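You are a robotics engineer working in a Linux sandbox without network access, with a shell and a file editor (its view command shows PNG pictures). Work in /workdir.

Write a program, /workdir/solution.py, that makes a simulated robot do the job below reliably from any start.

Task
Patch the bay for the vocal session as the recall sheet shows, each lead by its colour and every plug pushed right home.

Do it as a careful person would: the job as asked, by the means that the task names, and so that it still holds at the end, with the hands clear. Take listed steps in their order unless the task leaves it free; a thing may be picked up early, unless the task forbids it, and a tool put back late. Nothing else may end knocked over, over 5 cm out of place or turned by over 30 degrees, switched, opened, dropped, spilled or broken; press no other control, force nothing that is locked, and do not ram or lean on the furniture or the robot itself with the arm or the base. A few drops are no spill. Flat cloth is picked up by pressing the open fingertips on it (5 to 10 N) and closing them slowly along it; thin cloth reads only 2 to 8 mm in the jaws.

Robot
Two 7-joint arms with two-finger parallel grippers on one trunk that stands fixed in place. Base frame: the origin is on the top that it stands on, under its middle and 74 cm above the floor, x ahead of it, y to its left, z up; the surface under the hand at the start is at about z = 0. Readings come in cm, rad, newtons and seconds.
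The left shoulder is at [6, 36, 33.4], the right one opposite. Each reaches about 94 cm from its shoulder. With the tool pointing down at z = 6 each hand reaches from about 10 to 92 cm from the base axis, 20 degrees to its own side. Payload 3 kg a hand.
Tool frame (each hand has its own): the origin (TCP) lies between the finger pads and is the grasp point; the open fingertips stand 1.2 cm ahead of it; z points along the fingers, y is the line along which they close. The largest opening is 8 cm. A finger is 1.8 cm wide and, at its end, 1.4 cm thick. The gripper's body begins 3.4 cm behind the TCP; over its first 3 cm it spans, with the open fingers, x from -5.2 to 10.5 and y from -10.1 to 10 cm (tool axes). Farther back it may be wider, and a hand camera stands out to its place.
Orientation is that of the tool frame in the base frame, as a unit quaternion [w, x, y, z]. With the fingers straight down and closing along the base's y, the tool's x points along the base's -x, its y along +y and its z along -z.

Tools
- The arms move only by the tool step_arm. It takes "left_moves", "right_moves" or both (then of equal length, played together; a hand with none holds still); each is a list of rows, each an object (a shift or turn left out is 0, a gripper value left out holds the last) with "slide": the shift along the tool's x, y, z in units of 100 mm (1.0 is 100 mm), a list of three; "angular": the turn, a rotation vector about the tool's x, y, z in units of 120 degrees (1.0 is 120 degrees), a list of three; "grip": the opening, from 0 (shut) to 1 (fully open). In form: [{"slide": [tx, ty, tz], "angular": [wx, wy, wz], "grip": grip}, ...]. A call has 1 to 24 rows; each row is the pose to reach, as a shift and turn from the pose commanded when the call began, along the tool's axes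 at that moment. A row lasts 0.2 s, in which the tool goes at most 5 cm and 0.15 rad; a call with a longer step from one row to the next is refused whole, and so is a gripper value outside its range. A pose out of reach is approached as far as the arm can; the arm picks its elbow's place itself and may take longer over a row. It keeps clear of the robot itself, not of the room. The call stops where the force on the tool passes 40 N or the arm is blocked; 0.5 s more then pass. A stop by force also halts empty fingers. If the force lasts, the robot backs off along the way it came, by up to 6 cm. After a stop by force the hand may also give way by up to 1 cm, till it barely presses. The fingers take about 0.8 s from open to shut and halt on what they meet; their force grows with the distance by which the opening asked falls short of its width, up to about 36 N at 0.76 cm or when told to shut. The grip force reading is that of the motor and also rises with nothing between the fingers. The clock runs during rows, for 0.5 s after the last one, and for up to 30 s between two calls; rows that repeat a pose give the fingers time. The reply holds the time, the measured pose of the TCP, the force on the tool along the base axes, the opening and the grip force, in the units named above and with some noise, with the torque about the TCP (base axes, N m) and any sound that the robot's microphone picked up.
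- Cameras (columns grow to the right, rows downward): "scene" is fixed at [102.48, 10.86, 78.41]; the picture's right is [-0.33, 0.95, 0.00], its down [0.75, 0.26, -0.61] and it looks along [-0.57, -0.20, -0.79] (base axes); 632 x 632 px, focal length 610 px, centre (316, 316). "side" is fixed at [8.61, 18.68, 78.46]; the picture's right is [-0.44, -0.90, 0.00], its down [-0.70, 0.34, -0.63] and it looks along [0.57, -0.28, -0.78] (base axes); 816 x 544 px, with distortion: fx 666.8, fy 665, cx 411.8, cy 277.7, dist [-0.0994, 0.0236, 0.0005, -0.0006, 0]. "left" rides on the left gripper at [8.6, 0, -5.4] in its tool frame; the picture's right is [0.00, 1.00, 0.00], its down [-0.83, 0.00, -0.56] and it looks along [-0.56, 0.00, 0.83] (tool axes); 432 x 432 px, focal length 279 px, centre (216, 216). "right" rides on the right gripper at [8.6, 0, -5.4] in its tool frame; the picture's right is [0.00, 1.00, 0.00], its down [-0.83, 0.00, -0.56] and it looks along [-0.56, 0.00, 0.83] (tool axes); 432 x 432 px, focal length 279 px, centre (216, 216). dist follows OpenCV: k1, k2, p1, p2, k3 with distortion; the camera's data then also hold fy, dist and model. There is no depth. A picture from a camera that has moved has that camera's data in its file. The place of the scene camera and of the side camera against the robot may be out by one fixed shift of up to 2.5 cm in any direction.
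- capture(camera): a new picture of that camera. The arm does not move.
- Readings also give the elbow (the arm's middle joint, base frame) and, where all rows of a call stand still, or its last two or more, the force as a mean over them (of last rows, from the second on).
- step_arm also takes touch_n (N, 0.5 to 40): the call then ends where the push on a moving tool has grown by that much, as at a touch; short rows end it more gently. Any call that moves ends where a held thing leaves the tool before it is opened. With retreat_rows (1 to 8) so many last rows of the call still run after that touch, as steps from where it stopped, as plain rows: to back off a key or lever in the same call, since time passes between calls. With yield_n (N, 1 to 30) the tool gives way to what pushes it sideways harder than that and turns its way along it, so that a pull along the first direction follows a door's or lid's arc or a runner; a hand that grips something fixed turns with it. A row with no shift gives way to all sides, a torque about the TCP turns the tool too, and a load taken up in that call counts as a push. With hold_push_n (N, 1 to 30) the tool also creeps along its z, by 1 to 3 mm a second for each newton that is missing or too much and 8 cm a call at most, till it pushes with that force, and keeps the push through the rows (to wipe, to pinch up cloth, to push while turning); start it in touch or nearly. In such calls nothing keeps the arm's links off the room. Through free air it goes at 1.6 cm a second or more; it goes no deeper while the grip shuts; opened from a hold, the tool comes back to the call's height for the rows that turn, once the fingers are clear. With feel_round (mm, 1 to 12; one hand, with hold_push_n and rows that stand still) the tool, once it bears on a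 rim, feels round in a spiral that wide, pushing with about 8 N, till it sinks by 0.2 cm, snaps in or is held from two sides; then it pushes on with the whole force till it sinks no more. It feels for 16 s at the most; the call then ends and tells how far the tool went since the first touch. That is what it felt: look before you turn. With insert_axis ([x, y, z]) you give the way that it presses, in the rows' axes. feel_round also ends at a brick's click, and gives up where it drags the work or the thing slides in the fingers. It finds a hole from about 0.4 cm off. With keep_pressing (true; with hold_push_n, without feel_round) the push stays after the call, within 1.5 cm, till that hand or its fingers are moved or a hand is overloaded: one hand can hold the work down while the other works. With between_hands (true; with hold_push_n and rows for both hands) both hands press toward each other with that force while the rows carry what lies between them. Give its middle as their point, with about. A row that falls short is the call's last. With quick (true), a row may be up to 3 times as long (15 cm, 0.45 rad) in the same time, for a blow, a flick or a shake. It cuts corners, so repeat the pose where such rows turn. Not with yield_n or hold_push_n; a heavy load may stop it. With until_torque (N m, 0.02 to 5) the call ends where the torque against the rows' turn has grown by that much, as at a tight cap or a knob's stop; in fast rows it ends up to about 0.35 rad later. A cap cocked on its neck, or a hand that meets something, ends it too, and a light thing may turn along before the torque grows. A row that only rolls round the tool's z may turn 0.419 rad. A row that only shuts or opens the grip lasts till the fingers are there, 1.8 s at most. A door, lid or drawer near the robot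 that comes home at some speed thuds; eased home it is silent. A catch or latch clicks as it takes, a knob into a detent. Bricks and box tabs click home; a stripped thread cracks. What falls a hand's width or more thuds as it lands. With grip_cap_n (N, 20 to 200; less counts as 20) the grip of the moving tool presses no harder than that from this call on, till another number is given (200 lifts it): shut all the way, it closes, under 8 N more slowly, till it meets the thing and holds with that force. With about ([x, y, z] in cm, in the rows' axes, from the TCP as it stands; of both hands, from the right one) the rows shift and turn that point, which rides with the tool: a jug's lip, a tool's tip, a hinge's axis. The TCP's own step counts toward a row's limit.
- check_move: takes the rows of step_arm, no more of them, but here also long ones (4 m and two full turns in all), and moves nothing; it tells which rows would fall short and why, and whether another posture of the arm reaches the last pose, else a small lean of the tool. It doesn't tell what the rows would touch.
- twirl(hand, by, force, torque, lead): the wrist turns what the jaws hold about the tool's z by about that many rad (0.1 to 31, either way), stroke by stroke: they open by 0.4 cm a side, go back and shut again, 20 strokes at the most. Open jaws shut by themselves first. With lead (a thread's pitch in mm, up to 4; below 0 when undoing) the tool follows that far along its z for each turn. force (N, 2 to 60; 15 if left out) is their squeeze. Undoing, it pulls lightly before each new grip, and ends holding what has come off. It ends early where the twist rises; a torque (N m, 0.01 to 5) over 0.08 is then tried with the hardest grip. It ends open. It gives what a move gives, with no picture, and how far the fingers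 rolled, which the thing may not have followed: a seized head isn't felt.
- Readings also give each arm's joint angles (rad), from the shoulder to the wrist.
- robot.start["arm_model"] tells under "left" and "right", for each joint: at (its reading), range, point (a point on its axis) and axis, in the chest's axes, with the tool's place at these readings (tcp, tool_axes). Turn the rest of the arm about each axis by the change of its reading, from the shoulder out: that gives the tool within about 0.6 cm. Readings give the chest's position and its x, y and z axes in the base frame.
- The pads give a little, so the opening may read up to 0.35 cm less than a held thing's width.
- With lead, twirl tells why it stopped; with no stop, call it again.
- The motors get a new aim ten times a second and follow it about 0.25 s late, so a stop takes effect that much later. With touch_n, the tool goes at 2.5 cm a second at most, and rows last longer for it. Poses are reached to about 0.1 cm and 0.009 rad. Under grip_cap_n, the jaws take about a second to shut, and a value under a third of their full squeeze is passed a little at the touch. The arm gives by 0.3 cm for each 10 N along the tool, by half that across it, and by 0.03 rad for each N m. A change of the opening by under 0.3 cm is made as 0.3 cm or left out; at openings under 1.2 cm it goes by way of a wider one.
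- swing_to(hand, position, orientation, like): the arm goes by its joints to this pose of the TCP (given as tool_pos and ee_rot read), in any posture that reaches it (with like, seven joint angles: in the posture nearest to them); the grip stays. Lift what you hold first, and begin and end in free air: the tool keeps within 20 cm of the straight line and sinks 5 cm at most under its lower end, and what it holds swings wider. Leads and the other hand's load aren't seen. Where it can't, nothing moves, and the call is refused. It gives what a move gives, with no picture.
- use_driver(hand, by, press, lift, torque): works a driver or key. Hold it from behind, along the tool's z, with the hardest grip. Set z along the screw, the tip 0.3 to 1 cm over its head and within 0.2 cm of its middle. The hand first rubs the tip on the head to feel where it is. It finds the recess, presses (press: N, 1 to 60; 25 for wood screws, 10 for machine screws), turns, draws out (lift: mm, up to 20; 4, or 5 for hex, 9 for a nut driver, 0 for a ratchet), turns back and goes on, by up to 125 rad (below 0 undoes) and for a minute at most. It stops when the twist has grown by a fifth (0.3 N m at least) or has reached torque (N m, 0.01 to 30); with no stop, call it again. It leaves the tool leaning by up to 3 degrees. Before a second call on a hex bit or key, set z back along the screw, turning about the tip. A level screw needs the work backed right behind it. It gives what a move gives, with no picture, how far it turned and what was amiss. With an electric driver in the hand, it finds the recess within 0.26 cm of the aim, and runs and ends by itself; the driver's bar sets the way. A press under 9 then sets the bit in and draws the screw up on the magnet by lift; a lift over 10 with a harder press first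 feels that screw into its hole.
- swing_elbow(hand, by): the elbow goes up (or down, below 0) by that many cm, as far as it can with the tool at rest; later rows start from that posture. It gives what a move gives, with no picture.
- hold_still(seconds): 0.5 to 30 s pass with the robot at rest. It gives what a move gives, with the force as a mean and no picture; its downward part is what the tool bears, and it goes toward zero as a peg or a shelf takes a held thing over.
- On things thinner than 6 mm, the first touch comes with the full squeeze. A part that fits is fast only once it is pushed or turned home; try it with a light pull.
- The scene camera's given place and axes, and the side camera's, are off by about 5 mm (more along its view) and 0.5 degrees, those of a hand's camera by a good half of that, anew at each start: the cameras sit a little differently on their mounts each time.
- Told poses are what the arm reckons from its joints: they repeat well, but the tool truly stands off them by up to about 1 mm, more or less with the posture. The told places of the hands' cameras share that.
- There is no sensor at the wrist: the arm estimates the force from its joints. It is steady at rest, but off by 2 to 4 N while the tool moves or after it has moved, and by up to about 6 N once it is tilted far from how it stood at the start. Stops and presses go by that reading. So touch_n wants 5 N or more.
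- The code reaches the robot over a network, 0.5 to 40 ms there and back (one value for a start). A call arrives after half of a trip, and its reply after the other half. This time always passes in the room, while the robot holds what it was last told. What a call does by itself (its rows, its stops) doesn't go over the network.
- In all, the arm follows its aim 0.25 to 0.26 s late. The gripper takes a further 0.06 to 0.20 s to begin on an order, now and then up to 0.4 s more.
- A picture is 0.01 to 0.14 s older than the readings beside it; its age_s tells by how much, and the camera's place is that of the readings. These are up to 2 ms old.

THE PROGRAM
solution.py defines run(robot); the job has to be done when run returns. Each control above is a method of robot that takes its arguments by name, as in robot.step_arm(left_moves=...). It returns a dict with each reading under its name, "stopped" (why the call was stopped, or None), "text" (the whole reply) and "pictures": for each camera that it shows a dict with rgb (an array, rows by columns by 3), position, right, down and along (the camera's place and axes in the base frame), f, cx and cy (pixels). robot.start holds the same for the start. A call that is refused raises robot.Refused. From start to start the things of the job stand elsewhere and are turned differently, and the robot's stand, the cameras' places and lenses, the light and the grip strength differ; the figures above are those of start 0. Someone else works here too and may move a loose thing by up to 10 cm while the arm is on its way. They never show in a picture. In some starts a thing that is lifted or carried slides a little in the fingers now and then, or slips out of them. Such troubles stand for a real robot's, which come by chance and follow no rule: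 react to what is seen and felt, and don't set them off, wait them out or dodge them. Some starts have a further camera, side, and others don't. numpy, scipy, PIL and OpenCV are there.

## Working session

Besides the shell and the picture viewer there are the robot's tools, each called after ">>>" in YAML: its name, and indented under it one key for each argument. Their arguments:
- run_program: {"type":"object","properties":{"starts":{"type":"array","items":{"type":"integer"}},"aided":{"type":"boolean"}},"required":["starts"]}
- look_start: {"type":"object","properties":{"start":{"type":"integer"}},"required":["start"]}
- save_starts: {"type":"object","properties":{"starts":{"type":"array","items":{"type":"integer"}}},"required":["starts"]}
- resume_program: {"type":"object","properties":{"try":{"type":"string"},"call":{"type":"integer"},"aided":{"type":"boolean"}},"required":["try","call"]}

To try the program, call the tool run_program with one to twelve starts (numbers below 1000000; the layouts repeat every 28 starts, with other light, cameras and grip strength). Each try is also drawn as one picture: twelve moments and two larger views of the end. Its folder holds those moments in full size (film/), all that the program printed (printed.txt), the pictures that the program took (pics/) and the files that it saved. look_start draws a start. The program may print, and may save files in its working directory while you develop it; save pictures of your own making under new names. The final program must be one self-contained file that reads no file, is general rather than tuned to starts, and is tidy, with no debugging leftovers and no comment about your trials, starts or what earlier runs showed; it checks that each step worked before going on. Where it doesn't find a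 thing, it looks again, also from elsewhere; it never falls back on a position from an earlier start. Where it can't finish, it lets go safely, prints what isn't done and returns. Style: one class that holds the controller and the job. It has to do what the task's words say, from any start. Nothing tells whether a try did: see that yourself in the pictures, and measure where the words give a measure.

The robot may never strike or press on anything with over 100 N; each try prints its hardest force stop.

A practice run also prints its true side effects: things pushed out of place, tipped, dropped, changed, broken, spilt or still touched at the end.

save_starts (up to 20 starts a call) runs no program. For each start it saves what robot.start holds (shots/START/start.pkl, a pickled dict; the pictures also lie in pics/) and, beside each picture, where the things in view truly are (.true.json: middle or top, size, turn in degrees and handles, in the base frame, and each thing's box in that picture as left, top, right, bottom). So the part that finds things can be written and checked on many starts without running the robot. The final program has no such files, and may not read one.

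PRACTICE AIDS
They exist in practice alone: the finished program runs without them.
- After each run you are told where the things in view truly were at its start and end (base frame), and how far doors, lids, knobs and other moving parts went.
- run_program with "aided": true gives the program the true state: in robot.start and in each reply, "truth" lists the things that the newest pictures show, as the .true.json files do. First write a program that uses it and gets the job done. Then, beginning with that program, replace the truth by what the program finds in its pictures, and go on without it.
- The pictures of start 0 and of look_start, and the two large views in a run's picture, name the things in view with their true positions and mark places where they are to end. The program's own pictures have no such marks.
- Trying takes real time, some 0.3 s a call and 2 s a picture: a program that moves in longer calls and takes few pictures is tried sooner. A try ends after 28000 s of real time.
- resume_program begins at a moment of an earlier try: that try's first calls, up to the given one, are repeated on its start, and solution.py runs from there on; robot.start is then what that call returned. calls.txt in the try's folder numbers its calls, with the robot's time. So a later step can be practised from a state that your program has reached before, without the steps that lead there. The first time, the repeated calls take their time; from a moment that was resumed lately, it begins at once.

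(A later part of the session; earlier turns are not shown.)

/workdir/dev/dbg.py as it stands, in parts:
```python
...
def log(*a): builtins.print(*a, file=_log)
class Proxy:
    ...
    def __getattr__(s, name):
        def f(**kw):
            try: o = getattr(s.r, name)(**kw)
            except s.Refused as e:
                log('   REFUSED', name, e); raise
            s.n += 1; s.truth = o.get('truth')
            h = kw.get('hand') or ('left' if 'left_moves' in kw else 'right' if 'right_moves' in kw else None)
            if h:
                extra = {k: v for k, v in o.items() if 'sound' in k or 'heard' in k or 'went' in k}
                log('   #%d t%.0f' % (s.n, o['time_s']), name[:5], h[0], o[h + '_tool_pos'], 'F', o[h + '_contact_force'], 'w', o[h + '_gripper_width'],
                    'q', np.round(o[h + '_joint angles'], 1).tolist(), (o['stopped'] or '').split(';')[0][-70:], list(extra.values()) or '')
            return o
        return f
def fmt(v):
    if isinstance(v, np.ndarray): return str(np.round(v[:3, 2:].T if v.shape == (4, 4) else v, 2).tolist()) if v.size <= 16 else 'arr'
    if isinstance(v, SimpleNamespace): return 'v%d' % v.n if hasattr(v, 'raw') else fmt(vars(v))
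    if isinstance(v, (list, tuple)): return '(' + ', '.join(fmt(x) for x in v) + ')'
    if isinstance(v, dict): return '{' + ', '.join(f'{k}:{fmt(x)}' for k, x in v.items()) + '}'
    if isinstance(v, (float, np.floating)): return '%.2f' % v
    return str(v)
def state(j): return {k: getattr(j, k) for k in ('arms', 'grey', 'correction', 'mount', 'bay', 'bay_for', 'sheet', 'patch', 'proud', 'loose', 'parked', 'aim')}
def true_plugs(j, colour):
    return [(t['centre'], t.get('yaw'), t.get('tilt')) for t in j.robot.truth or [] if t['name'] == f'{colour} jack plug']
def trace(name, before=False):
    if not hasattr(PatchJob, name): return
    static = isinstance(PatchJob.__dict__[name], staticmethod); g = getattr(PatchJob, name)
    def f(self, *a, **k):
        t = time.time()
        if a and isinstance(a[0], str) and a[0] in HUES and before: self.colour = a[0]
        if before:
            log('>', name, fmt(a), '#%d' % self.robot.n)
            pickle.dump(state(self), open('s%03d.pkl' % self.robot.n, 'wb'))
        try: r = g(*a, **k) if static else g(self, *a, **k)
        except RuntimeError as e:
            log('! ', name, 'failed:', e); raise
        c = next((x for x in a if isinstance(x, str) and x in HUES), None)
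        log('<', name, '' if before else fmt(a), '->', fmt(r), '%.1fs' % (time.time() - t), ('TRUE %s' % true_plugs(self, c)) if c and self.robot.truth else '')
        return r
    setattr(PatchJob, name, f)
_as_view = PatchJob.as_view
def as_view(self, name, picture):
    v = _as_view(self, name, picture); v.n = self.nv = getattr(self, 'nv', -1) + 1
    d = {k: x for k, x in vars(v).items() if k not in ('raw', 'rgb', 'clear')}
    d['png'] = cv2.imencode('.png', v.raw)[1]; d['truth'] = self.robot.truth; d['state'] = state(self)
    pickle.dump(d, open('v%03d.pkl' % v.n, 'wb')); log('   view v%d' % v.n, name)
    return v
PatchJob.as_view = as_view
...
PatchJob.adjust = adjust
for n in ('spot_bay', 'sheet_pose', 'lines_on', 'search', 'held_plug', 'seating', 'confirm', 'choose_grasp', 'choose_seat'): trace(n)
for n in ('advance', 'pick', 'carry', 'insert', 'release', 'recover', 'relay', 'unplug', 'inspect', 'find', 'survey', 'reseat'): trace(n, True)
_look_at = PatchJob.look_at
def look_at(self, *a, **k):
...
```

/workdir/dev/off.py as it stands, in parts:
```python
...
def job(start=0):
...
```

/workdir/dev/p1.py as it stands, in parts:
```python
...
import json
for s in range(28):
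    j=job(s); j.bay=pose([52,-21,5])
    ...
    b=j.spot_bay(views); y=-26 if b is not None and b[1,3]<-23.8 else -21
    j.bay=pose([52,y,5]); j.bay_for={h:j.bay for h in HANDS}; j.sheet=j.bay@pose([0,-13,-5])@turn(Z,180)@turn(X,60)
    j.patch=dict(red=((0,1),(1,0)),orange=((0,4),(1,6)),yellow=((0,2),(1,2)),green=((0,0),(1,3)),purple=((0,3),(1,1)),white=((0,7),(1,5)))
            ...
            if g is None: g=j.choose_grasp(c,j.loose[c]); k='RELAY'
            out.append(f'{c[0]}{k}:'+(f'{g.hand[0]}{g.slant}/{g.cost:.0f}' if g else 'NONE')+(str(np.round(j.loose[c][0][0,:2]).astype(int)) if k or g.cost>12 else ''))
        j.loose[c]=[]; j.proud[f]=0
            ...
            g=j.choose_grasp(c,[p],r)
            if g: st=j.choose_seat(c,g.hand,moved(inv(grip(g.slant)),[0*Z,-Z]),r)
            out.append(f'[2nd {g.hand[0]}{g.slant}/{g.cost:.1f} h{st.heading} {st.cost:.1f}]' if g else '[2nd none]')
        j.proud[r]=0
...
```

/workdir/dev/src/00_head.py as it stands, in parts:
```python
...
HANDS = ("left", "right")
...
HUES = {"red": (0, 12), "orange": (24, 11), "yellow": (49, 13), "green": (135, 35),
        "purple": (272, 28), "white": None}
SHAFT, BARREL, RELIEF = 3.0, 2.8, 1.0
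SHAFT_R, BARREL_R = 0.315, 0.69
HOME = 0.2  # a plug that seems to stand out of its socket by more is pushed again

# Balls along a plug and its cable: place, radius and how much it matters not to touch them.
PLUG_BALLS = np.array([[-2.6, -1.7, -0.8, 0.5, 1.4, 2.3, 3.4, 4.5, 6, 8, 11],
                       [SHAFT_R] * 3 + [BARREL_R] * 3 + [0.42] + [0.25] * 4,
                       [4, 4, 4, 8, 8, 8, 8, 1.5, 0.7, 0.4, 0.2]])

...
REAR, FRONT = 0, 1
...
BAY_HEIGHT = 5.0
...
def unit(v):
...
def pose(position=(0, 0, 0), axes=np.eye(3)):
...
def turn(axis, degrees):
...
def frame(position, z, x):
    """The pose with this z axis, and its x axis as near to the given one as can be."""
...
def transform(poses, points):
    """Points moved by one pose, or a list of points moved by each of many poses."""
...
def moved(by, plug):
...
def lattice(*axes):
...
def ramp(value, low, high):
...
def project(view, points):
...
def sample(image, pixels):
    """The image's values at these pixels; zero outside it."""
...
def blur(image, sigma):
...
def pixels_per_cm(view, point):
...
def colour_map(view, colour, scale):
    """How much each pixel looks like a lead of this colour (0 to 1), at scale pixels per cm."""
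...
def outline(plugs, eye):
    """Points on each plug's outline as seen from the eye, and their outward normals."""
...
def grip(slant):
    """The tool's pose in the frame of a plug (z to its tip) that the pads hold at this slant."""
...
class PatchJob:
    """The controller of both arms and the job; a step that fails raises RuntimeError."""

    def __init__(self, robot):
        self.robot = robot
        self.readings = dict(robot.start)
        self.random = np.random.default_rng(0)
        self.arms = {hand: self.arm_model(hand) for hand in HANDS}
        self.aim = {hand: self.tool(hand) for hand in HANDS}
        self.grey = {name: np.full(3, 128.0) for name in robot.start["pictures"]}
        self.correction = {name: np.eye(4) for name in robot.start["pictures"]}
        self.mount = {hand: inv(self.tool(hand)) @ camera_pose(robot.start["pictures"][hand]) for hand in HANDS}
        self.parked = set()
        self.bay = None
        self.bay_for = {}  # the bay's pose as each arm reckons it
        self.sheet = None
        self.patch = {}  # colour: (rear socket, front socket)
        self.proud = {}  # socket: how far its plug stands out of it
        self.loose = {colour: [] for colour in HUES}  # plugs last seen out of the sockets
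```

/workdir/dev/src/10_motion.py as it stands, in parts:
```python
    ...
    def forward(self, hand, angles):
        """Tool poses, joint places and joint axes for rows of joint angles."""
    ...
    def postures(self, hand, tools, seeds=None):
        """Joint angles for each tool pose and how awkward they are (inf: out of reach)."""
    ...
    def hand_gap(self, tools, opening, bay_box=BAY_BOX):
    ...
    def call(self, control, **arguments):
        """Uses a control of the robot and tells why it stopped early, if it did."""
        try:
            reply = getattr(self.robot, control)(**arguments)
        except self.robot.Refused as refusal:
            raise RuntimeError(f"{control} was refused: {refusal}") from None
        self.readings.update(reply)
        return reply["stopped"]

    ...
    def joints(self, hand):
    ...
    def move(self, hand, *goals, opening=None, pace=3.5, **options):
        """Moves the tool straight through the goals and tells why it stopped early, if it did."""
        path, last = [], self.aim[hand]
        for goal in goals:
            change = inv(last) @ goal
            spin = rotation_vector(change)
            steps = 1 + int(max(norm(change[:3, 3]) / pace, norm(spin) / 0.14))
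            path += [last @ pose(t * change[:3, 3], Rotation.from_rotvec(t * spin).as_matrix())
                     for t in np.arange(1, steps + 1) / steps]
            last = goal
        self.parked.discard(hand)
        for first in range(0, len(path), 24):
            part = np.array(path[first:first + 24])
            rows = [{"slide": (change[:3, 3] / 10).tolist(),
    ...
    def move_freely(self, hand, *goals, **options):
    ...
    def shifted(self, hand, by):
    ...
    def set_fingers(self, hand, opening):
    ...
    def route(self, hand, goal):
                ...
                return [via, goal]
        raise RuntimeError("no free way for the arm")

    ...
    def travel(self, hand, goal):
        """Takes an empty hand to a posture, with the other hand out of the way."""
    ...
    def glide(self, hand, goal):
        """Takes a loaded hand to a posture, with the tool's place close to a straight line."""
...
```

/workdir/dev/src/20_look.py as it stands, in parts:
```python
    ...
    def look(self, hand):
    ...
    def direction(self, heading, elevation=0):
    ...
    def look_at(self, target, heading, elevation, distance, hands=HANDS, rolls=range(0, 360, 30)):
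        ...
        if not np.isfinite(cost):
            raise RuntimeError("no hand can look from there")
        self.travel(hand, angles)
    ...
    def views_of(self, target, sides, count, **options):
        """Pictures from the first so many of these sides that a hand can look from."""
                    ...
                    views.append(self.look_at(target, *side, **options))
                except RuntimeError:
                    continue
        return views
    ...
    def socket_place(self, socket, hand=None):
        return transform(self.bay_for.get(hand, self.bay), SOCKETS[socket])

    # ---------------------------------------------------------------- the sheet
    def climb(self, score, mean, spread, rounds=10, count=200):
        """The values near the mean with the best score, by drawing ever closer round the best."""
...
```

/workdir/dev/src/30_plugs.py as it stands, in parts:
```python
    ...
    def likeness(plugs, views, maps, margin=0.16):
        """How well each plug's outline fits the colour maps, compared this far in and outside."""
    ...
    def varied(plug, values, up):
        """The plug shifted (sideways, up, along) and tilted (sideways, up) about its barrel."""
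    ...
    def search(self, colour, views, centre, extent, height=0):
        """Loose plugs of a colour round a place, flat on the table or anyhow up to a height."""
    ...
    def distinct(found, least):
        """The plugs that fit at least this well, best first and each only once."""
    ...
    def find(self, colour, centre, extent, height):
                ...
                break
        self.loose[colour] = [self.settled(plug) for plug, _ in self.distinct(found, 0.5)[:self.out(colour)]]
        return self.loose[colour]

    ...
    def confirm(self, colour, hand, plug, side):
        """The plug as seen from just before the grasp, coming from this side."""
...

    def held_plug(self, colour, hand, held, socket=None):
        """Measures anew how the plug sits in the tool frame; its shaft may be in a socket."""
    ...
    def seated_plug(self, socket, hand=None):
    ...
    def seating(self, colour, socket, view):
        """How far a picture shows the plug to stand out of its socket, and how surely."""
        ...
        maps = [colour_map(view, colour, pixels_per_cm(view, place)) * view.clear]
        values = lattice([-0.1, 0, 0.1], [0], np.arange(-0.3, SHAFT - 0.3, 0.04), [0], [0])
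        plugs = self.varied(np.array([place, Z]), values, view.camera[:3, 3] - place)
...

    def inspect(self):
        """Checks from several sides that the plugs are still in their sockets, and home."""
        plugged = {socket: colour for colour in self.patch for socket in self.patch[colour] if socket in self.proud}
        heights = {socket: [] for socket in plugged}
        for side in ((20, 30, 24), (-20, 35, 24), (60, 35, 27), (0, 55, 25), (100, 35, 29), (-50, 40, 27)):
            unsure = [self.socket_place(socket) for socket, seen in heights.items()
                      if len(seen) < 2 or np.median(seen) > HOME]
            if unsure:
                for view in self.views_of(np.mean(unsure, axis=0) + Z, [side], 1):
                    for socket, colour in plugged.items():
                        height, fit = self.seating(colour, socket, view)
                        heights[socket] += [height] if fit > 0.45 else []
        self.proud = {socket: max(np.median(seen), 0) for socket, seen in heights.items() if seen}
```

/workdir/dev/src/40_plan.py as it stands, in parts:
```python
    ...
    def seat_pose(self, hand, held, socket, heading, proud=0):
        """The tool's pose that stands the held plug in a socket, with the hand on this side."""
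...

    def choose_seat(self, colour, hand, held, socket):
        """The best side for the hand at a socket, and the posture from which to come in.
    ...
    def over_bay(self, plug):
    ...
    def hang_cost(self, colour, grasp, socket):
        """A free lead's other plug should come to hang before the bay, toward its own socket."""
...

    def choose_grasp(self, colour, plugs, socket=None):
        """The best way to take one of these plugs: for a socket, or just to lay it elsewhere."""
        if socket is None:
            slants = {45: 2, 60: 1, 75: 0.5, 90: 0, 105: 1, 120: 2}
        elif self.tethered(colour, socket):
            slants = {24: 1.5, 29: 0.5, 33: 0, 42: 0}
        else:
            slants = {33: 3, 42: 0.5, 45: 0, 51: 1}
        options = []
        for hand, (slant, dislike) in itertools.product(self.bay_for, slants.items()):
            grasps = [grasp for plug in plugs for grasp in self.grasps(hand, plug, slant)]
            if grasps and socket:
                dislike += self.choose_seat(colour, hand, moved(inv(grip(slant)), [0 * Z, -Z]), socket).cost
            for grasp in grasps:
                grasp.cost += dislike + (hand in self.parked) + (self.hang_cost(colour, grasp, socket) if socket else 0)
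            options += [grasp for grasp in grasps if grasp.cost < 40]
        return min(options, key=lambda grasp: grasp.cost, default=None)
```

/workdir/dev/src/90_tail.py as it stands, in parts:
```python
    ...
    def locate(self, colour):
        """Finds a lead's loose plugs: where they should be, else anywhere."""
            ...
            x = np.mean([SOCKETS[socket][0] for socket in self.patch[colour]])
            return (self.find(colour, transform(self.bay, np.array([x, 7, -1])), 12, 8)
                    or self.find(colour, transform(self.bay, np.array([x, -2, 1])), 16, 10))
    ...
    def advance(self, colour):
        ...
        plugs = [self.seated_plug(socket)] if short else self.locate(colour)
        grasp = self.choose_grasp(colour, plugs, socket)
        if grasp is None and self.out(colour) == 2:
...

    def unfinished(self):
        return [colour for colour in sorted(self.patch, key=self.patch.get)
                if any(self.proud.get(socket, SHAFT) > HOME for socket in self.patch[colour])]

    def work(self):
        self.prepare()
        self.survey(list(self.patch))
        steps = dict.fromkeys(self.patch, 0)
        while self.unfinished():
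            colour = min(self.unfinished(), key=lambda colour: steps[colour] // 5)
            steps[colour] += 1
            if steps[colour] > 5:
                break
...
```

```bash
cd /workdir/dev; cat > ed.py <<'E'
H='src/00_head.py'; M='src/10_motion.py'; L='src/20_look.py'; P='src/30_plugs.py'; N='src/40_plan.py'; D='src/50_hands.py'; T='src/90_tail.py'
import re
def sub(f,a,b):
    s=open(f).read(); assert s.count(a)==1,(f,a,s.count(a)); open(f,'w').write(s.replace(a,b))
def method(f,name,new):
    """replace a method (without its decorator) by new text"""
    s=open(f).read(); m=re.search(r'^    def %s\(.*?(?=^    def |^    @|^    # ---|^\S|\Z)'%name,s,re.S|re.M); assert m,(f,name)
    open(f,'w').write(s[:m.start()]+(new.strip('\n')+'\n\n' if new.strip() else '')+s[m.end():])
E
python3 - <<'E'
from ed import *
sub(H,'''HOME = 0.2  # a plug that seems to stand out of its socket by more is pushed again
''','''NUT = 0.15  # height of a plug's shoulder over the bay when it is home
HOME = 0.25  # a plug that seems to stand out of its socket by more is pushed again
OPEN = 2.0  # the fingers' opening round a plug
STEEP = 28  # the least slant of the hand to a plug; only a socket holds the plug against it
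''')
sub(H,'''3.4, 4.5, 6, 8, 11],''','''3.4, 4.5, 6, 8, 11, 14],''')
sub(H,'''[0.25] * 4,''','''[0.25] * 5,''')
sub(H,'''[4, 4, 4, 8, 8, 8, 8, 1.5, 0.7, 0.4, 0.2]''','''[4, 4, 4, 8, 8, 8, 12, 4, 2, 1, 0.6, 0.3]''')
sub(H,'''    """The controller of both arms and the job; a step that fails raises RuntimeError."""
''','''    """The controller of both arms and the job.

    A step that goes wrong raises RuntimeError; a move for which there is no way raises
    LookupError, with nothing moved.
    """
''')
sub(M,'raise RuntimeError(f"{control} was refused','raise LookupError(f"{control} was refused')
sub(M,'raise RuntimeError("no free way','raise LookupError("no free way')
sub(M,'norm(spin) / 0.14))','norm(spin) / min(pace / 12, 0.14)))')
method(M,'swing','''
    def swing(self, hand, postures, splits=2):
        """Goes by the joints from posture to posture; a leg that is refused is split in two."""
        for angles in postures:
            tool = self.forward(hand, angles[None])[0][0]
            x, y, z, w = Rotation.from_matrix(tool[:3, :3]).as_quat().tolist()
            try:
                stopped = self.call("swing_to", hand=hand, position=tool[:3, 3].tolist(),
                                    orientation=[w, x, y, z], like=angles.tolist())
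            except LookupError:
                if not splits:
                    raise
                self.swing(hand, [(self.joints(hand) + angles) / 2, angles], splits - 1)
                continue
            self.parked.discard(hand)
            self.aim[hand] = self.tool(hand) if stopped else frame(tool[:3, 3], tool[:3, 2], tool[:3, 0])
            if stopped:
                raise RuntimeError(stopped)
''')
sub(L,'raise RuntimeError("no hand can look','raise LookupError("no hand can look')
sub(L,'''                except RuntimeError:
                    continue''','''                except LookupError:
                    continue''')
sub(L,'''SOCKETS[socket])
''','''SOCKETS[socket] + NUT * Z)
''')
sub(P,'self.distinct(found, 0.5)[:self.out(colour)]]\n        return','self.distinct(found, 0.56)[:self.out(colour)]]\n        return')
method(P,'held_plug','''
    def held_plug(self, colour, hand, held):
        """Measures anew how the plug sits in the tool frame, in case it has slid."""
        def score(values):
            plugs = self.varied(expected, values, side)
            points, normals = outline(plugs, view.camera[:3, 3])
            step = (sample(shades, project(view, points - 0.07 * normals))
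                    - sample(shades, project(view, points + 0.07 * normals)))
            fit = self.likeness(plugs, [view], maps, 0.12) + np.tanh(norm(step, axis=2) / 0.6).mean(axis=1)
            return fit - np.log1p((values / [0.08, 0.1, 0.3, 0.02, 0.06]) ** 2) @ [0.02, 0.04, 0.03, 0.03, 0.06]

        view = self.look(hand)
        self.check_hold(hand)
        expected, side = moved(view.tool, held), view.tool[:3, :3] @ (X - Z)
        maps = [colour_map(view, colour, pixels_per_cm(view, expected[0]))]
        shades = np.log(blur(view.raw, 0.8) + 10)
        grid = lattice([0], np.arange(-0.4, 0.41, 0.2), np.arange(-1.5, 1.5, 0.08), [0], np.arange(-0.5, 0.51, 0.1))
        values, _ = self.climb(score, grid[score(grid).argmax()], [0.05, 0.15, 0.08, 0.015, 0.1])
        return moved(inv(view.tool), self.varied(expected, values[None], side)[0])
''')
sub(P,'np.arange(-0.3, SHAFT - 0.3, 0.04)','np.arange(-0.4, SHAFT - 0.4, 0.04)')
method(P,'inspect','''
    def inspect(self):
        """Checks from several sides which plugs are in their sockets, and that they are home."""
        colours = {socket: colour for colour in self.patch for socket in self.patch[colour]}
        heights = {socket: [] for socket in colours}
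        for side in ((20, 30, 24), (-20, 35, 24), (60, 35, 27), (0, 55, 25), (100, 35, 29), (-50, 40, 27)):
            unsure = [self.socket_place(socket) for socket in self.proud
                      if len(heights[socket]) < 2 or np.median(heights[socket]) > HOME]
            if unsure:
                for view in self.views_of(np.mean(unsure, axis=0) + Z, [side], 1):
                    for socket, colour in colours.items():
                        height, fit = self.seating(colour, socket, view)
                        heights[socket] += [height] if fit > 0.45 else []
        self.proud = {socket: max(np.median(seen), 0) for socket, seen in heights.items()
                      if len(seen) + (socket in self.proud) >= 2}
''')
method(N,'choose_seat','''
    def lead_in(self, tethered, heading):
        """The way to just over a socket, as shifts from where the tool ends up.

        A free lead comes in low from the front, so that its other plug ends up leaning on
        the bay. A tethered plug comes down on the hand's side, to nudge other cables aside.
        """
        if tethered:
            return [5 * self.direction(heading) + 16 * Z, 2.5 * self.direction(heading) + 7.3 * Z, (SHAFT + 1.2) * Z]
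        return [12 * self.direction(0) + (SHAFT + 1.2) * Z, (SHAFT + 1.2) * Z]

    def choose_seat(self, colour, hand, held, socket):
        """The best side for the hand at a socket, and the posture from which to come in.

        Where the hand cannot go all the way down as it holds the plug, the seat is staged:
        the plug goes in half way and is then taken more steeply.
        """
        def in_the_way(tools):
            return (self.crowding(tools, 1.6, self.seated_plug(socket))
                    + np.where(self.hand_gap(tools, OPEN) > 0.3, 0, np.inf))

        tethered = self.tethered(colour, socket)
        headings = np.arange(-150, 151, 10) if tethered else np.arange(-40, 41, 5)
        tools = np.array([self.seat_pose(hand, held, socket, heading) for heading in headings])
        steep = tools @ frame(held[0], -held[1], X - Z) @ grip(STEEP)
        starts = np.array([pose(self.lead_in(tethered, heading)[0]) for heading in headings]) @ tools
        angles, cost = self.postures(hand, tools)
        angles, start_cost = self.postures(hand, starts, angles)
        direct, staged = in_the_way(tools), 2 + np.maximum(in_the_way(pose(1.1 * Z) @ tools), in_the_way(steep))
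        cost += start_cost / 2 + np.minimum(direct, staged) + abs(headings) / (80 if tethered else 12)
        best = cost.argmin()
        return SimpleNamespace(cost=cost[best], heading=headings[best], staged=staged[best] < direct[best],
                               angles=angles[best])
''')
method(N,'grasps','''
    def grasps(self, hand, plug, hold, opening=OPEN):
        """The ways for a hand to take a plug with this hold, from all round it."""
        upright = plug[1, 2] > 0.7
        natural = frame(plug[0], -plug[1], self.direction(0) if upright else Z)
        rolls = np.arange(-180, 180, 7.5)
        frames = np.array([natural @ turn(Z, roll) for roll in rolls])
        clear = self.hand_gap(frames @ hold, opening) > -0.3
        if not clear.any():
            return []
        rolls, frames = rolls[clear], frames[clear]
        tools = frames @ hold
        backs = unit(frames[:, :3, 0] + (2 if self.over_bay(plug) and upright else 0.2) * plug[1])
        starts = np.array([pose(9 * back) for back in backs]) @ tools
        angles, cost = self.postures(hand, tools)
        angles, start_cost = self.postures(hand, starts, angles)
        crowding = self.crowding(tools, opening, plug)
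        cost += start_cost / 2 + crowding + abs(rolls) / (6 if not upright else 60 if self.over_bay(plug) else 20)
        cost += np.where(self.hand_gap(starts, opening) > 1, 0, np.inf)
        return [SimpleNamespace(cost=cost[k], crowding=crowding[k], hand=hand, plug=plug, hold=hold,
                                opening=opening, side=frames[k, :3, 0], back=backs[k], angles=angles[k])
                for k in np.flatnonzero(np.isfinite(cost))]
''')
method(N,'choose_grasp','''
    def choose_grasp(self, colour, plugs, socket=None):
        """The best way to take one of these plugs: for a socket, or just to lay it elsewhere."""
        if socket is None:
            holds = [(pose(out * X) @ grip(slant), abs(slant - 90) / 20 + 10 * out)
                     for slant in (45, 70, 90, 110) for out in (0, 0.35)]
        elif socket in self.proud:
            holds = [(grip(STEEP), 0), (grip(42), 0)]
        else:
            holds = [(grip(44), 0), (grip(51), 2)]
        options = []
        for hand, (hold, dislike) in itertools.product(self.bay_for, holds):
            grasps = [grasp for plug in plugs for grasp in self.grasps(hand, plug, hold)
                      if grasp.crowding < (25 if socket in self.proud else 11)]
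            if grasps and socket:
                dislike += self.choose_seat(colour, hand, moved(inv(hold), [0 * Z, -Z]), socket).cost
            for grasp in grasps:
                grasp.cost += dislike + (hand in self.parked) + (self.hang_cost(colour, grasp, socket) if socket else 0)
            options += [grasp for grasp in grasps if grasp.cost < 60]
        return min(options, key=lambda grasp: grasp.cost, default=None)

    def choose_spot(self, grasp):
        """The tool pose that lays a plug where there is room and a hand can take it for the bay."""
        spots = np.array([frame(transform(self.bay, np.array([x, y, BARREL_R - BAY_HEIGHT])), -self.direction(yaw), Z)
                          for x, y, yaw in lattice(np.arange(-24, 25, 2), [10, 13, 16], [-20, 0, 20])])
        cost = np.min([self.postures(hand, spots @ grip(44))[1] for hand in self.bay_for], axis=0)
        cost += 2 * self.crowding(spots @ grip(44), 3.5, grasp.plug) + self.postures(grasp.hand, spots @ grasp.hold)[1]
        cost += norm(spots[:, :3, 3] - grasp.plug[0], axis=1) / 6 + norm(spots[:, :3, 2] + self.direction(0), axis=1)
        for plug in sum(self.loose.values(), []):
            for along in PLUG_BALLS[0]:
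                cost += 3 * ramp(norm(spots[:, :3, 3] - plug[0] - along * plug[1], axis=1), 4, 1)
        return spots[cost.argmin()] @ grasp.hold
''')
E
cat > src/50_hands.py <<'E'
    # ---------------------------------------------------------------- handling plugs

    def holds_plug(self, hand):
        return 0.95 < self.opening(hand) < 1.6

    def check_hold(self, hand):
        if not self.holds_plug(hand):
            raise RuntimeError("no plug is in the fingers")

    def reach(self, colour, grasp):
        """Puts the open fingers round a plug and tells where it is in the tool frame."""
        def tool_for(plug, back):
            return frame(plug[0] + back * grasp.back, -plug[1], grasp.side) @ grasp.hold

        hand = grasp.hand
        self.set_fingers(hand, 2.6)
        self.travel(hand, grasp.angles)
        self.move_freely(hand, tool_for(grasp.plug, 3), pace=1.5)
        plug = self.confirm(colour, hand, grasp.plug, grasp.side)
        self.set_fingers(hand, grasp.opening)
        self.move(hand, tool_for(plug, 2.5), tool_for(plug, 0), tool_for(plug, 0), pace=1, touch_n=18)
        return moved(inv(self.tool(hand)), plug)

    def pick(self, colour, grasp):
        """Takes a plug by its barrel and tells how it sits in the tool frame."""
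        held = self.reach(colour, grasp) * [1, 0, 1]
        if norm(transform(grasp.hold, held[0])) > 0.6:
            raise RuntimeError("the fingers met something on the way to the plug")
        self.set_fingers(grasp.hand, 0)
        self.check_hold(grasp.hand)
        self.loose[colour] = []
        return np.array([held[0], unit(held[1])])

    def lift(self, grasp, tethered):
        """Lifts a plug: a tethered one over the cables, a free one out in front of the bay."""
        hand, front = grasp.hand, self.direction(0)
        _, y, z = transform(inv(self.bay), self.aim[hand][:3, 3])
        if tethered:
            way = [6 * Z + 2 * front * (not self.over_bay(grasp.plug)), (18.5 - z) * Z]
        else:
            rise = ((31 if self.over_bay(grasp.plug) else 7.5) - z) * Z
            way = [4 * Z, rise, rise + max(14 - y, 0) * front]
        self.move_freely(hand, *(self.shifted(hand, by) for by in way), pace=2)

    def carry(self, colour, hand, held, socket):
        """Brings the held plug over a socket; tells how it sits then, and how it is to go in."""
        seat = self.choose_seat(colour, hand, held, socket)
        if not np.isfinite(seat.cost):
            raise RuntimeError("the plug cannot be set in as it is held")
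        self.glide(hand, seat.angles)
        held = self.held_plug(colour, hand, held)
        seated = self.seat_pose(hand, held, socket, seat.heading)
        way = self.lead_in(self.tethered(colour, socket), seat.heading)
        self.move_freely(hand, *(pose(by) @ seated for by in way), pace=1.5)
        return self.held_plug(colour, hand, held), seat

    def push(self, hand, force, feel):
        """Feels round for the socket and pushes down; tells whether the plug snapped home."""
        self.move(hand, *[self.aim[hand]] * 4, hold_push_n=force, feel_round=feel,
                  insert_axis=(-self.aim[hand][2, :3]).tolist())
        self.check_hold(hand)
        return "snap" in self.readings["text"]

    def in_socket(self, hand, held, socket):
        """The held plug as it must sit if its shaft is in the socket, and how far it stands out."""
        shoulder, axis = moved(self.tool(hand), held)
        place = self.socket_place(socket, hand)
        pads = shoulder + 2 * axis
        axis = unit(pads - place)
        return moved(inv(self.tool(hand)), [pads - 2 * axis, axis]), norm(pads - place) - 2

    def insert(self, colour, hand, held, socket, seat):
        """Feels the plug into the socket and pushes it home."""
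        for feel in (7, 10, 12):
            self.move(hand, *(self.seat_pose(hand, held, socket, seat.heading, SHAFT + gap) for gap in (0.8, 0.15)),
                      pace=0.5, touch_n=15)
            snapped = self.push(hand, 9 if seat.staged else 27, feel)
            if snapped or self.in_socket(hand, held, socket)[1] < SHAFT - 0.6:
                return self.drive_home(hand, held, socket, seat, snapped)
            self.move_freely(hand, self.seat_pose(hand, held, socket, seat.heading, SHAFT + 1.5), pace=0.5)
            held = self.held_plug(colour, hand, held)
        raise RuntimeError("the plug did not find its socket")

    def drive_home(self, hand, held, socket, seat, snapped):
        """Straightens a plug that has entered its socket, or takes it anew, and pushes on."""
        staged, sank = seat.staged, SHAFT
        held, proud = self.in_socket(hand, held, socket)
        for attempt in range(5):
            self.proud[socket] = max(proud, 2 * HOME)
            if proud < HOME and (snapped or sank < 0.1):
                self.proud[socket] = 0
                return
            if proud < 1.7 or attempt == 2:
                held, staged, proud = moved(inv(grip(STEEP)), [0 * Z, -Z]), False, max(proud, 0)
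                self.set_fingers(hand, OPEN)
                self.move(hand, self.seat_pose(hand, held, socket, seat.heading, proud), pace=0.5, touch_n=20)
                self.set_fingers(hand, 0)
                self.check_hold(hand)
                held = moved(inv(self.tool(hand)), [self.socket_place(socket, hand) + proud * Z, Z])
            else:
                self.move(hand, self.seat_pose(hand, held, socket, seat.heading, proud), pace=0.3, touch_n=15)
            snapped = self.push(hand, 12 if staged else 27, 3) or snapped
            before, (held, proud) = proud, self.in_socket(hand, held, socket)
            sank = before - proud
        raise RuntimeError("the plug would not go home")

    def release(self, hand, socket):
        """Lets go of a plug in its socket and draws the hand out from among the cables."""
        self.set_fingers(hand, OPEN)
        away = unit(self.aim[hand][:3, 0] * [1, 1, 0])
        way = [12 * away + 5.5 * Z] if socket[0] == FRONT else [2 * away + 4 * Z, 5 * away + 11 * Z, 5 * away + 20 * Z]
        self.move_freely(hand, *(self.shifted(hand, by) for by in way), pace=1.5)

    def relay(self, colour, grasp):
        """Lays a lead where a hand can take it for the bay."""
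        hand = grasp.hand
        held = self.pick(colour, grasp)
        self.lift(grasp, False)
        lying = self.choose_spot(grasp)
        angles = self.postures(hand, lying[None])[0]
        self.glide(hand, self.postures(hand, (pose(11 * Z) @ lying)[None], angles)[0][0])
        self.move_freely(hand, pose(4 * Z) @ lying, pace=2)
        self.move(hand, pose(0.2 * Z) @ lying, touch_n=15)
        self.set_fingers(hand, OPEN)
        self.move_freely(hand, self.shifted(hand, 12 * Z), pace=2)
        self.loose[colour] = [moved(lying, held)]

    def make_room(self, colour, plugs):
        """Pushes aside what lies against a plug, by spreading the fingers at its shaft or its cable."""
        options = [grasp for hand, plug, along in itertools.product(self.bay_for, plugs, (3, -3))
                   for grasp in self.grasps(hand, plug, pose([0.2, 0, along]) @ grip(90), 1.3)]
        if not options:
            raise RuntimeError("no hand can take its plug")
        grasp = min(options, key=lambda grasp: grasp.cost + self.random.uniform(0, 2))
        self.reach(colour, grasp)
        self.set_fingers(grasp.hand, 6)
        self.move_freely(grasp.hand, self.shifted(grasp.hand, 12 * Z), pace=2)

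    def recover(self):
        """Sets down what is held, lets go and takes the working hand gently back into free air."""
        for hand in set(HANDS) - self.parked:
            self.aim[hand] = self.tool(hand)
            if self.holds_plug(hand) and not self.over_bay([self.aim[hand][:3, 3], 0 * Z]):
                self.move(hand, self.shifted(hand, (2 - self.aim[hand][2, 3]) * Z), pace=0.5, touch_n=12)
            self.set_fingers(hand, max(self.opening(hand), OPEN))
            away = unit(-self.aim[hand][:3, 2] * [1, 1, 0])
            for way in (unit(Z + 0.4 * away), Z, unit(Z - 0.5 * away), unit(Z + 2 * away)):
                rise = np.clip(26 - self.aim[hand][2, 3], 4, 20)
                if not self.move(hand, self.shifted(hand, rise * way), pace=0.5, touch_n=20):
                    break

E
python3 - <<'E'
from ed import *
sub(T,'np.array([x, 7, -1])), 12, 8)','np.array([x, 7, -1])), 12, 9)')
method(T,'advance','''
    def reseat(self, colour, socket):
        """Pushes home a plug that stands out of its socket."""
        grasp = self.choose_grasp(colour, [self.seated_plug(socket)], socket)
        if grasp is None:
            raise RuntimeError("no hand can push its plug home")
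        held = self.pick(colour, grasp)
        x, y, _ = grasp.side @ self.bay[:3, :3]
        seat = SimpleNamespace(heading=np.degrees(np.arctan2(-x, y)), staged=False)
        self.drive_home(grasp.hand, held, socket, seat, self.push(grasp.hand, 27, 3))
        self.release(grasp.hand, socket)

    def advance(self, colour):
        """Takes the next step that a lead needs."""
        rear, front = self.patch[colour]
        for socket in (front, rear):
            if self.proud.get(socket, 0) > HOME:
                return self.reseat(colour, socket)
        socket, other = (rear, front) if front in self.proud else (front, rear)
        plugs = self.locate(colour)
        grasp = self.choose_grasp(colour, plugs, socket)
        afresh = grasp is None and other in self.proud
        if afresh:  # the loose plug is out of reach: draw the lead out by the other one
            socket, grasp = front, self.choose_grasp(colour, [self.seated_plug(other)], other)
        if grasp is None:
            grasp = self.choose_grasp(colour, plugs)
            return self.relay(colour, grasp) if grasp else self.make_room(colour, plugs)
        held = self.pick(colour, grasp)
        if afresh:
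            del self.proud[other]
        self.lift(grasp, self.tethered(colour, socket))
        held, seat = self.carry(colour, grasp.hand, held, socket)
        self.insert(colour, grasp.hand, held, socket, seat)
        self.release(grasp.hand, socket)
''')
method(T,'unfinished','''
    def unfinished(self):
        """The leads still to do, from the most crowded spot outward: the hand leans on the free side."""
        columns = np.array([[socket[1] for socket in ends] for ends in self.patch.values()])
        centre = max(columns[:, REAR], key=lambda column: np.exp(-(columns[:, REAR] - column) ** 2 / 4).sum())
        order = [list(self.patch)[k] for k in np.argsort(abs(columns - centre) @ [2, 1], kind="stable")]
        return [colour for colour in order if any(self.proud.get(socket, SHAFT) > HOME for socket in self.patch[colour])]
''')
sub(T,'''steps[colour] // 5)
            steps[colour] += 1
            if steps[colour] > 5:''','''steps[colour] // 5)
            steps[colour] += 1
            if sum(steps.values()) > 17:''')
sub(T,'except RuntimeError:','except (RuntimeError, LookupError):')
s=open('dbg.py').read()
i=s.index("            if h:\n"); k=s.index("            return o\n")
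s=s[:i]+'''            if h:
                st = (o['stopped'] or '').split(';')[0].split('): ')[-1].replace('it sank and bears again, or is held from two sides', 'sank').replace('the force on the tool passed its limit', 'FORCE').split('(')[0][:70]
                extra = ' '.join(fmt(v) if 'went' in k else f'{k}={v}' for k, v in o.items() if 'sound' in k or 'heard' in k or 'went' in k)
                loud = st or extra or norm(o[h + '_contact_force']) > 9
                log((' * ' if loud else '   ') + '#%d' % s.n, name[:2], h[0], fmt(o[h + '_tool_pos']), 'F%.0f' % norm(o[h + '_contact_force']), 'w%.2f' % o[h + '_gripper_width'],
                    st, extra, '| t%.0f' % o['time_s'], np.round(o[h + '_joint angles'], 1).tolist())
'''+s[k:]
i=s.index('def fmt'); k=s.index('def state')
s=s[:i]+'''def fmt(v):
    if isinstance(v, np.ndarray): return str(np.round(v[:3, 2:].T if v.shape == (4, 4) else v, 2).tolist()).replace(' ', '') if v.size <= 16 else 'arr'
    if isinstance(v, SimpleNamespace):
        if hasattr(v, 'raw'): return 'v%d' % v.n
        if hasattr(v, 'hold'): return 'G(%s s%.0f c%.0f/%.0f at%s side%s)' % (v.hand[0], np.degrees(np.arccos(v.hold[2, 2])), v.cost, v.crowding, fmt(v.plug[0].round(1)), fmt(v.side.round(1)))
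        return 'S(h%.0f c%.0f%s)' % (v.heading, getattr(v, 'cost', 0), ' staged' * bool(v.staged))
    if isinstance(v, (list, tuple)): return '(' + ','.join(fmt(x) for x in v) + ')'
    if isinstance(v, dict): return '{' + ' '.join(f'{fmt(k)}:{fmt(x)}' for k, x in v.items()) + '}'
    if isinstance(v, (float, np.floating)): return '%.2f' % v
    return str(v)
'''+s[k:]
i=s.index('def true_plugs'); k=s.index('_as_view =')
s=s[:i]+'''def true_plugs(j, colour):
    return ' '.join('%.1f,%.1f,%.1f/%d' % (*t['centre'], t.get('tilt')) for t in j.robot.truth or [] if t['name'] == f'{colour} jack plug')
def held_str(h): return 'p%.0f(%.2f,%.2f,%.2f)' % (np.degrees(np.arctan2(-h[1][0], -h[1][2])), *h[0])
def trace(name, before=False):
    if not hasattr(PatchJob, name): return
    static = isinstance(PatchJob.__dict__[name], staticmethod); g = getattr(PatchJob, name)
    def f(self, *a, **k):
        c = next((x for x in a if isinstance(x, str) and x in HUES), None)
        if before:
            log('>', name, c or '', '#%d' % self.robot.n, 'v%d' % (self.nv + 1))
            pickle.dump(state(self), open('s%03d.pkl' % self.robot.n, 'wb'))
        try: r = g(*a, **k) if static else g(self, *a, **k)
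        except Exception as e:
            if not hasattr(e, 'told'): log('! ', name, 'failed:', str(e)[:110] if type(e) in (RuntimeError, LookupError) else traceback.format_exc())
            e.told = 1; raise
        T = 'TRUE ' + true_plugs(self, c) if c and self.robot.truth else ''
        if name == 'held_plug': log('< held v%d' % self.nv, held_str(a[2]), '->', held_str(r), T)
        elif name == 'confirm': log('< confirm v%d' % self.nv, 'moved', fmt(r - a[2]))
        elif name == 'inspect': log('< inspect v%d' % self.nv, ' '.join('%s:%.2f' % ('12345678ABCDEFGH'[8 * s[0] + s[1]], p) for s, p in sorted(self.proud.items())), 'TRUE off:', ' '.join('%s%.1f' % (t['name'][0], t['centre'][2] - 5.4) for t in self.robot.truth or [] if 'plug' in t['name'] and t['centre'][2] > 2 and t['centre'][2] != 5.4))
        elif name in ('search', 'seating', 'choose_seat'): log('  ', name, fmt(a), '->', fmt(r))
        elif name == 'carry': log('< carry', fmt(r[1]))
        elif r is not None or name == 'choose_grasp': log('<', name, fmt(r), T if name == 'find' else '')
        return r
    setattr(PatchJob, name, f)
'''+s[k:]
i=s.index("for n in ('spot_bay'"); k=s.index('_look_at =')
s=s[:i]+'''for n in ('spot_bay', 'sheet_pose', 'search', 'held_plug', 'seating', 'confirm', 'choose_grasp', 'choose_seat', 'choose_spot', 'carry', 'find', 'inspect', 'insert', 'release'): trace(n)
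for n in ('advance', 'recover', 'relay', 'survey', 'reseat', 'make_room'): trace(n, True)
'''+s[k:]
s=s.replace("    except RuntimeError as e:\n        log('!  look_at'","    except (RuntimeError, LookupError) as e:\n        log('!  look_at'")
open('dbg.py','w').write(s)
E
sh build.sh; sed -i 's/{g.slant}/{np.degrees(np.arccos(g.hold[2,2])):.0f}/g; s/inv(grip(g.slant))/inv(g.hold)/; s/h{st.heading}/h{st.heading}{"S"*int(st.staged)}/; s/for s in range(28)/for s in (0,1,3,13,20)/; s/pose(\[0,-13,-5\])/pose([0,-14 if s==0 else -9.5,-5])/' p1.py; python3 p1.py
```

```text
0 -21 y:l44/4 [2nd r44/5.4 h-80 1.9] p:l44/5 [2nd l44/4.9 h30 4.8] r:l44/4 [2nd r44/5.0 h-120 2.2] g:l44/4 [2nd r44/5.0 h-130 2.0] o:l44/3 [2nd r44/4.8 h140 3.3] [2nd l44/5.8 h30 5.7] 10s
1 -21 y:r44/6 [2nd r44/5.4 h-80 1.9] p:l44/5 [2nd l44/4.9 h30 4.8] rRELAY:l90/4[ 34 -19] [2nd r44/7.2 h-100 4.3] g:l44/4 [2nd r44/7.3 h-110S 4.4] o:l44/3 [2nd l44/8.7 h30 8.5] [2nd l44/5.8 h30 5.7] 10s
3 -26 yRELAY:r90/0[ 76 -18] p:l44/4 rRELAY:l110/3[ 33 -26] g:l44/4 o:l44/2 7s
13 -21 yRELAY:r110/1[79 -8] p:l44/4 r:l44/11 gRELAY:NONE[59 -7] o:l44/3 7s
20 -21 y:l44/3 p:r44/7 r:l44/4 g:l44/4 oRELAY:r45/18[47 -5] 5s
```

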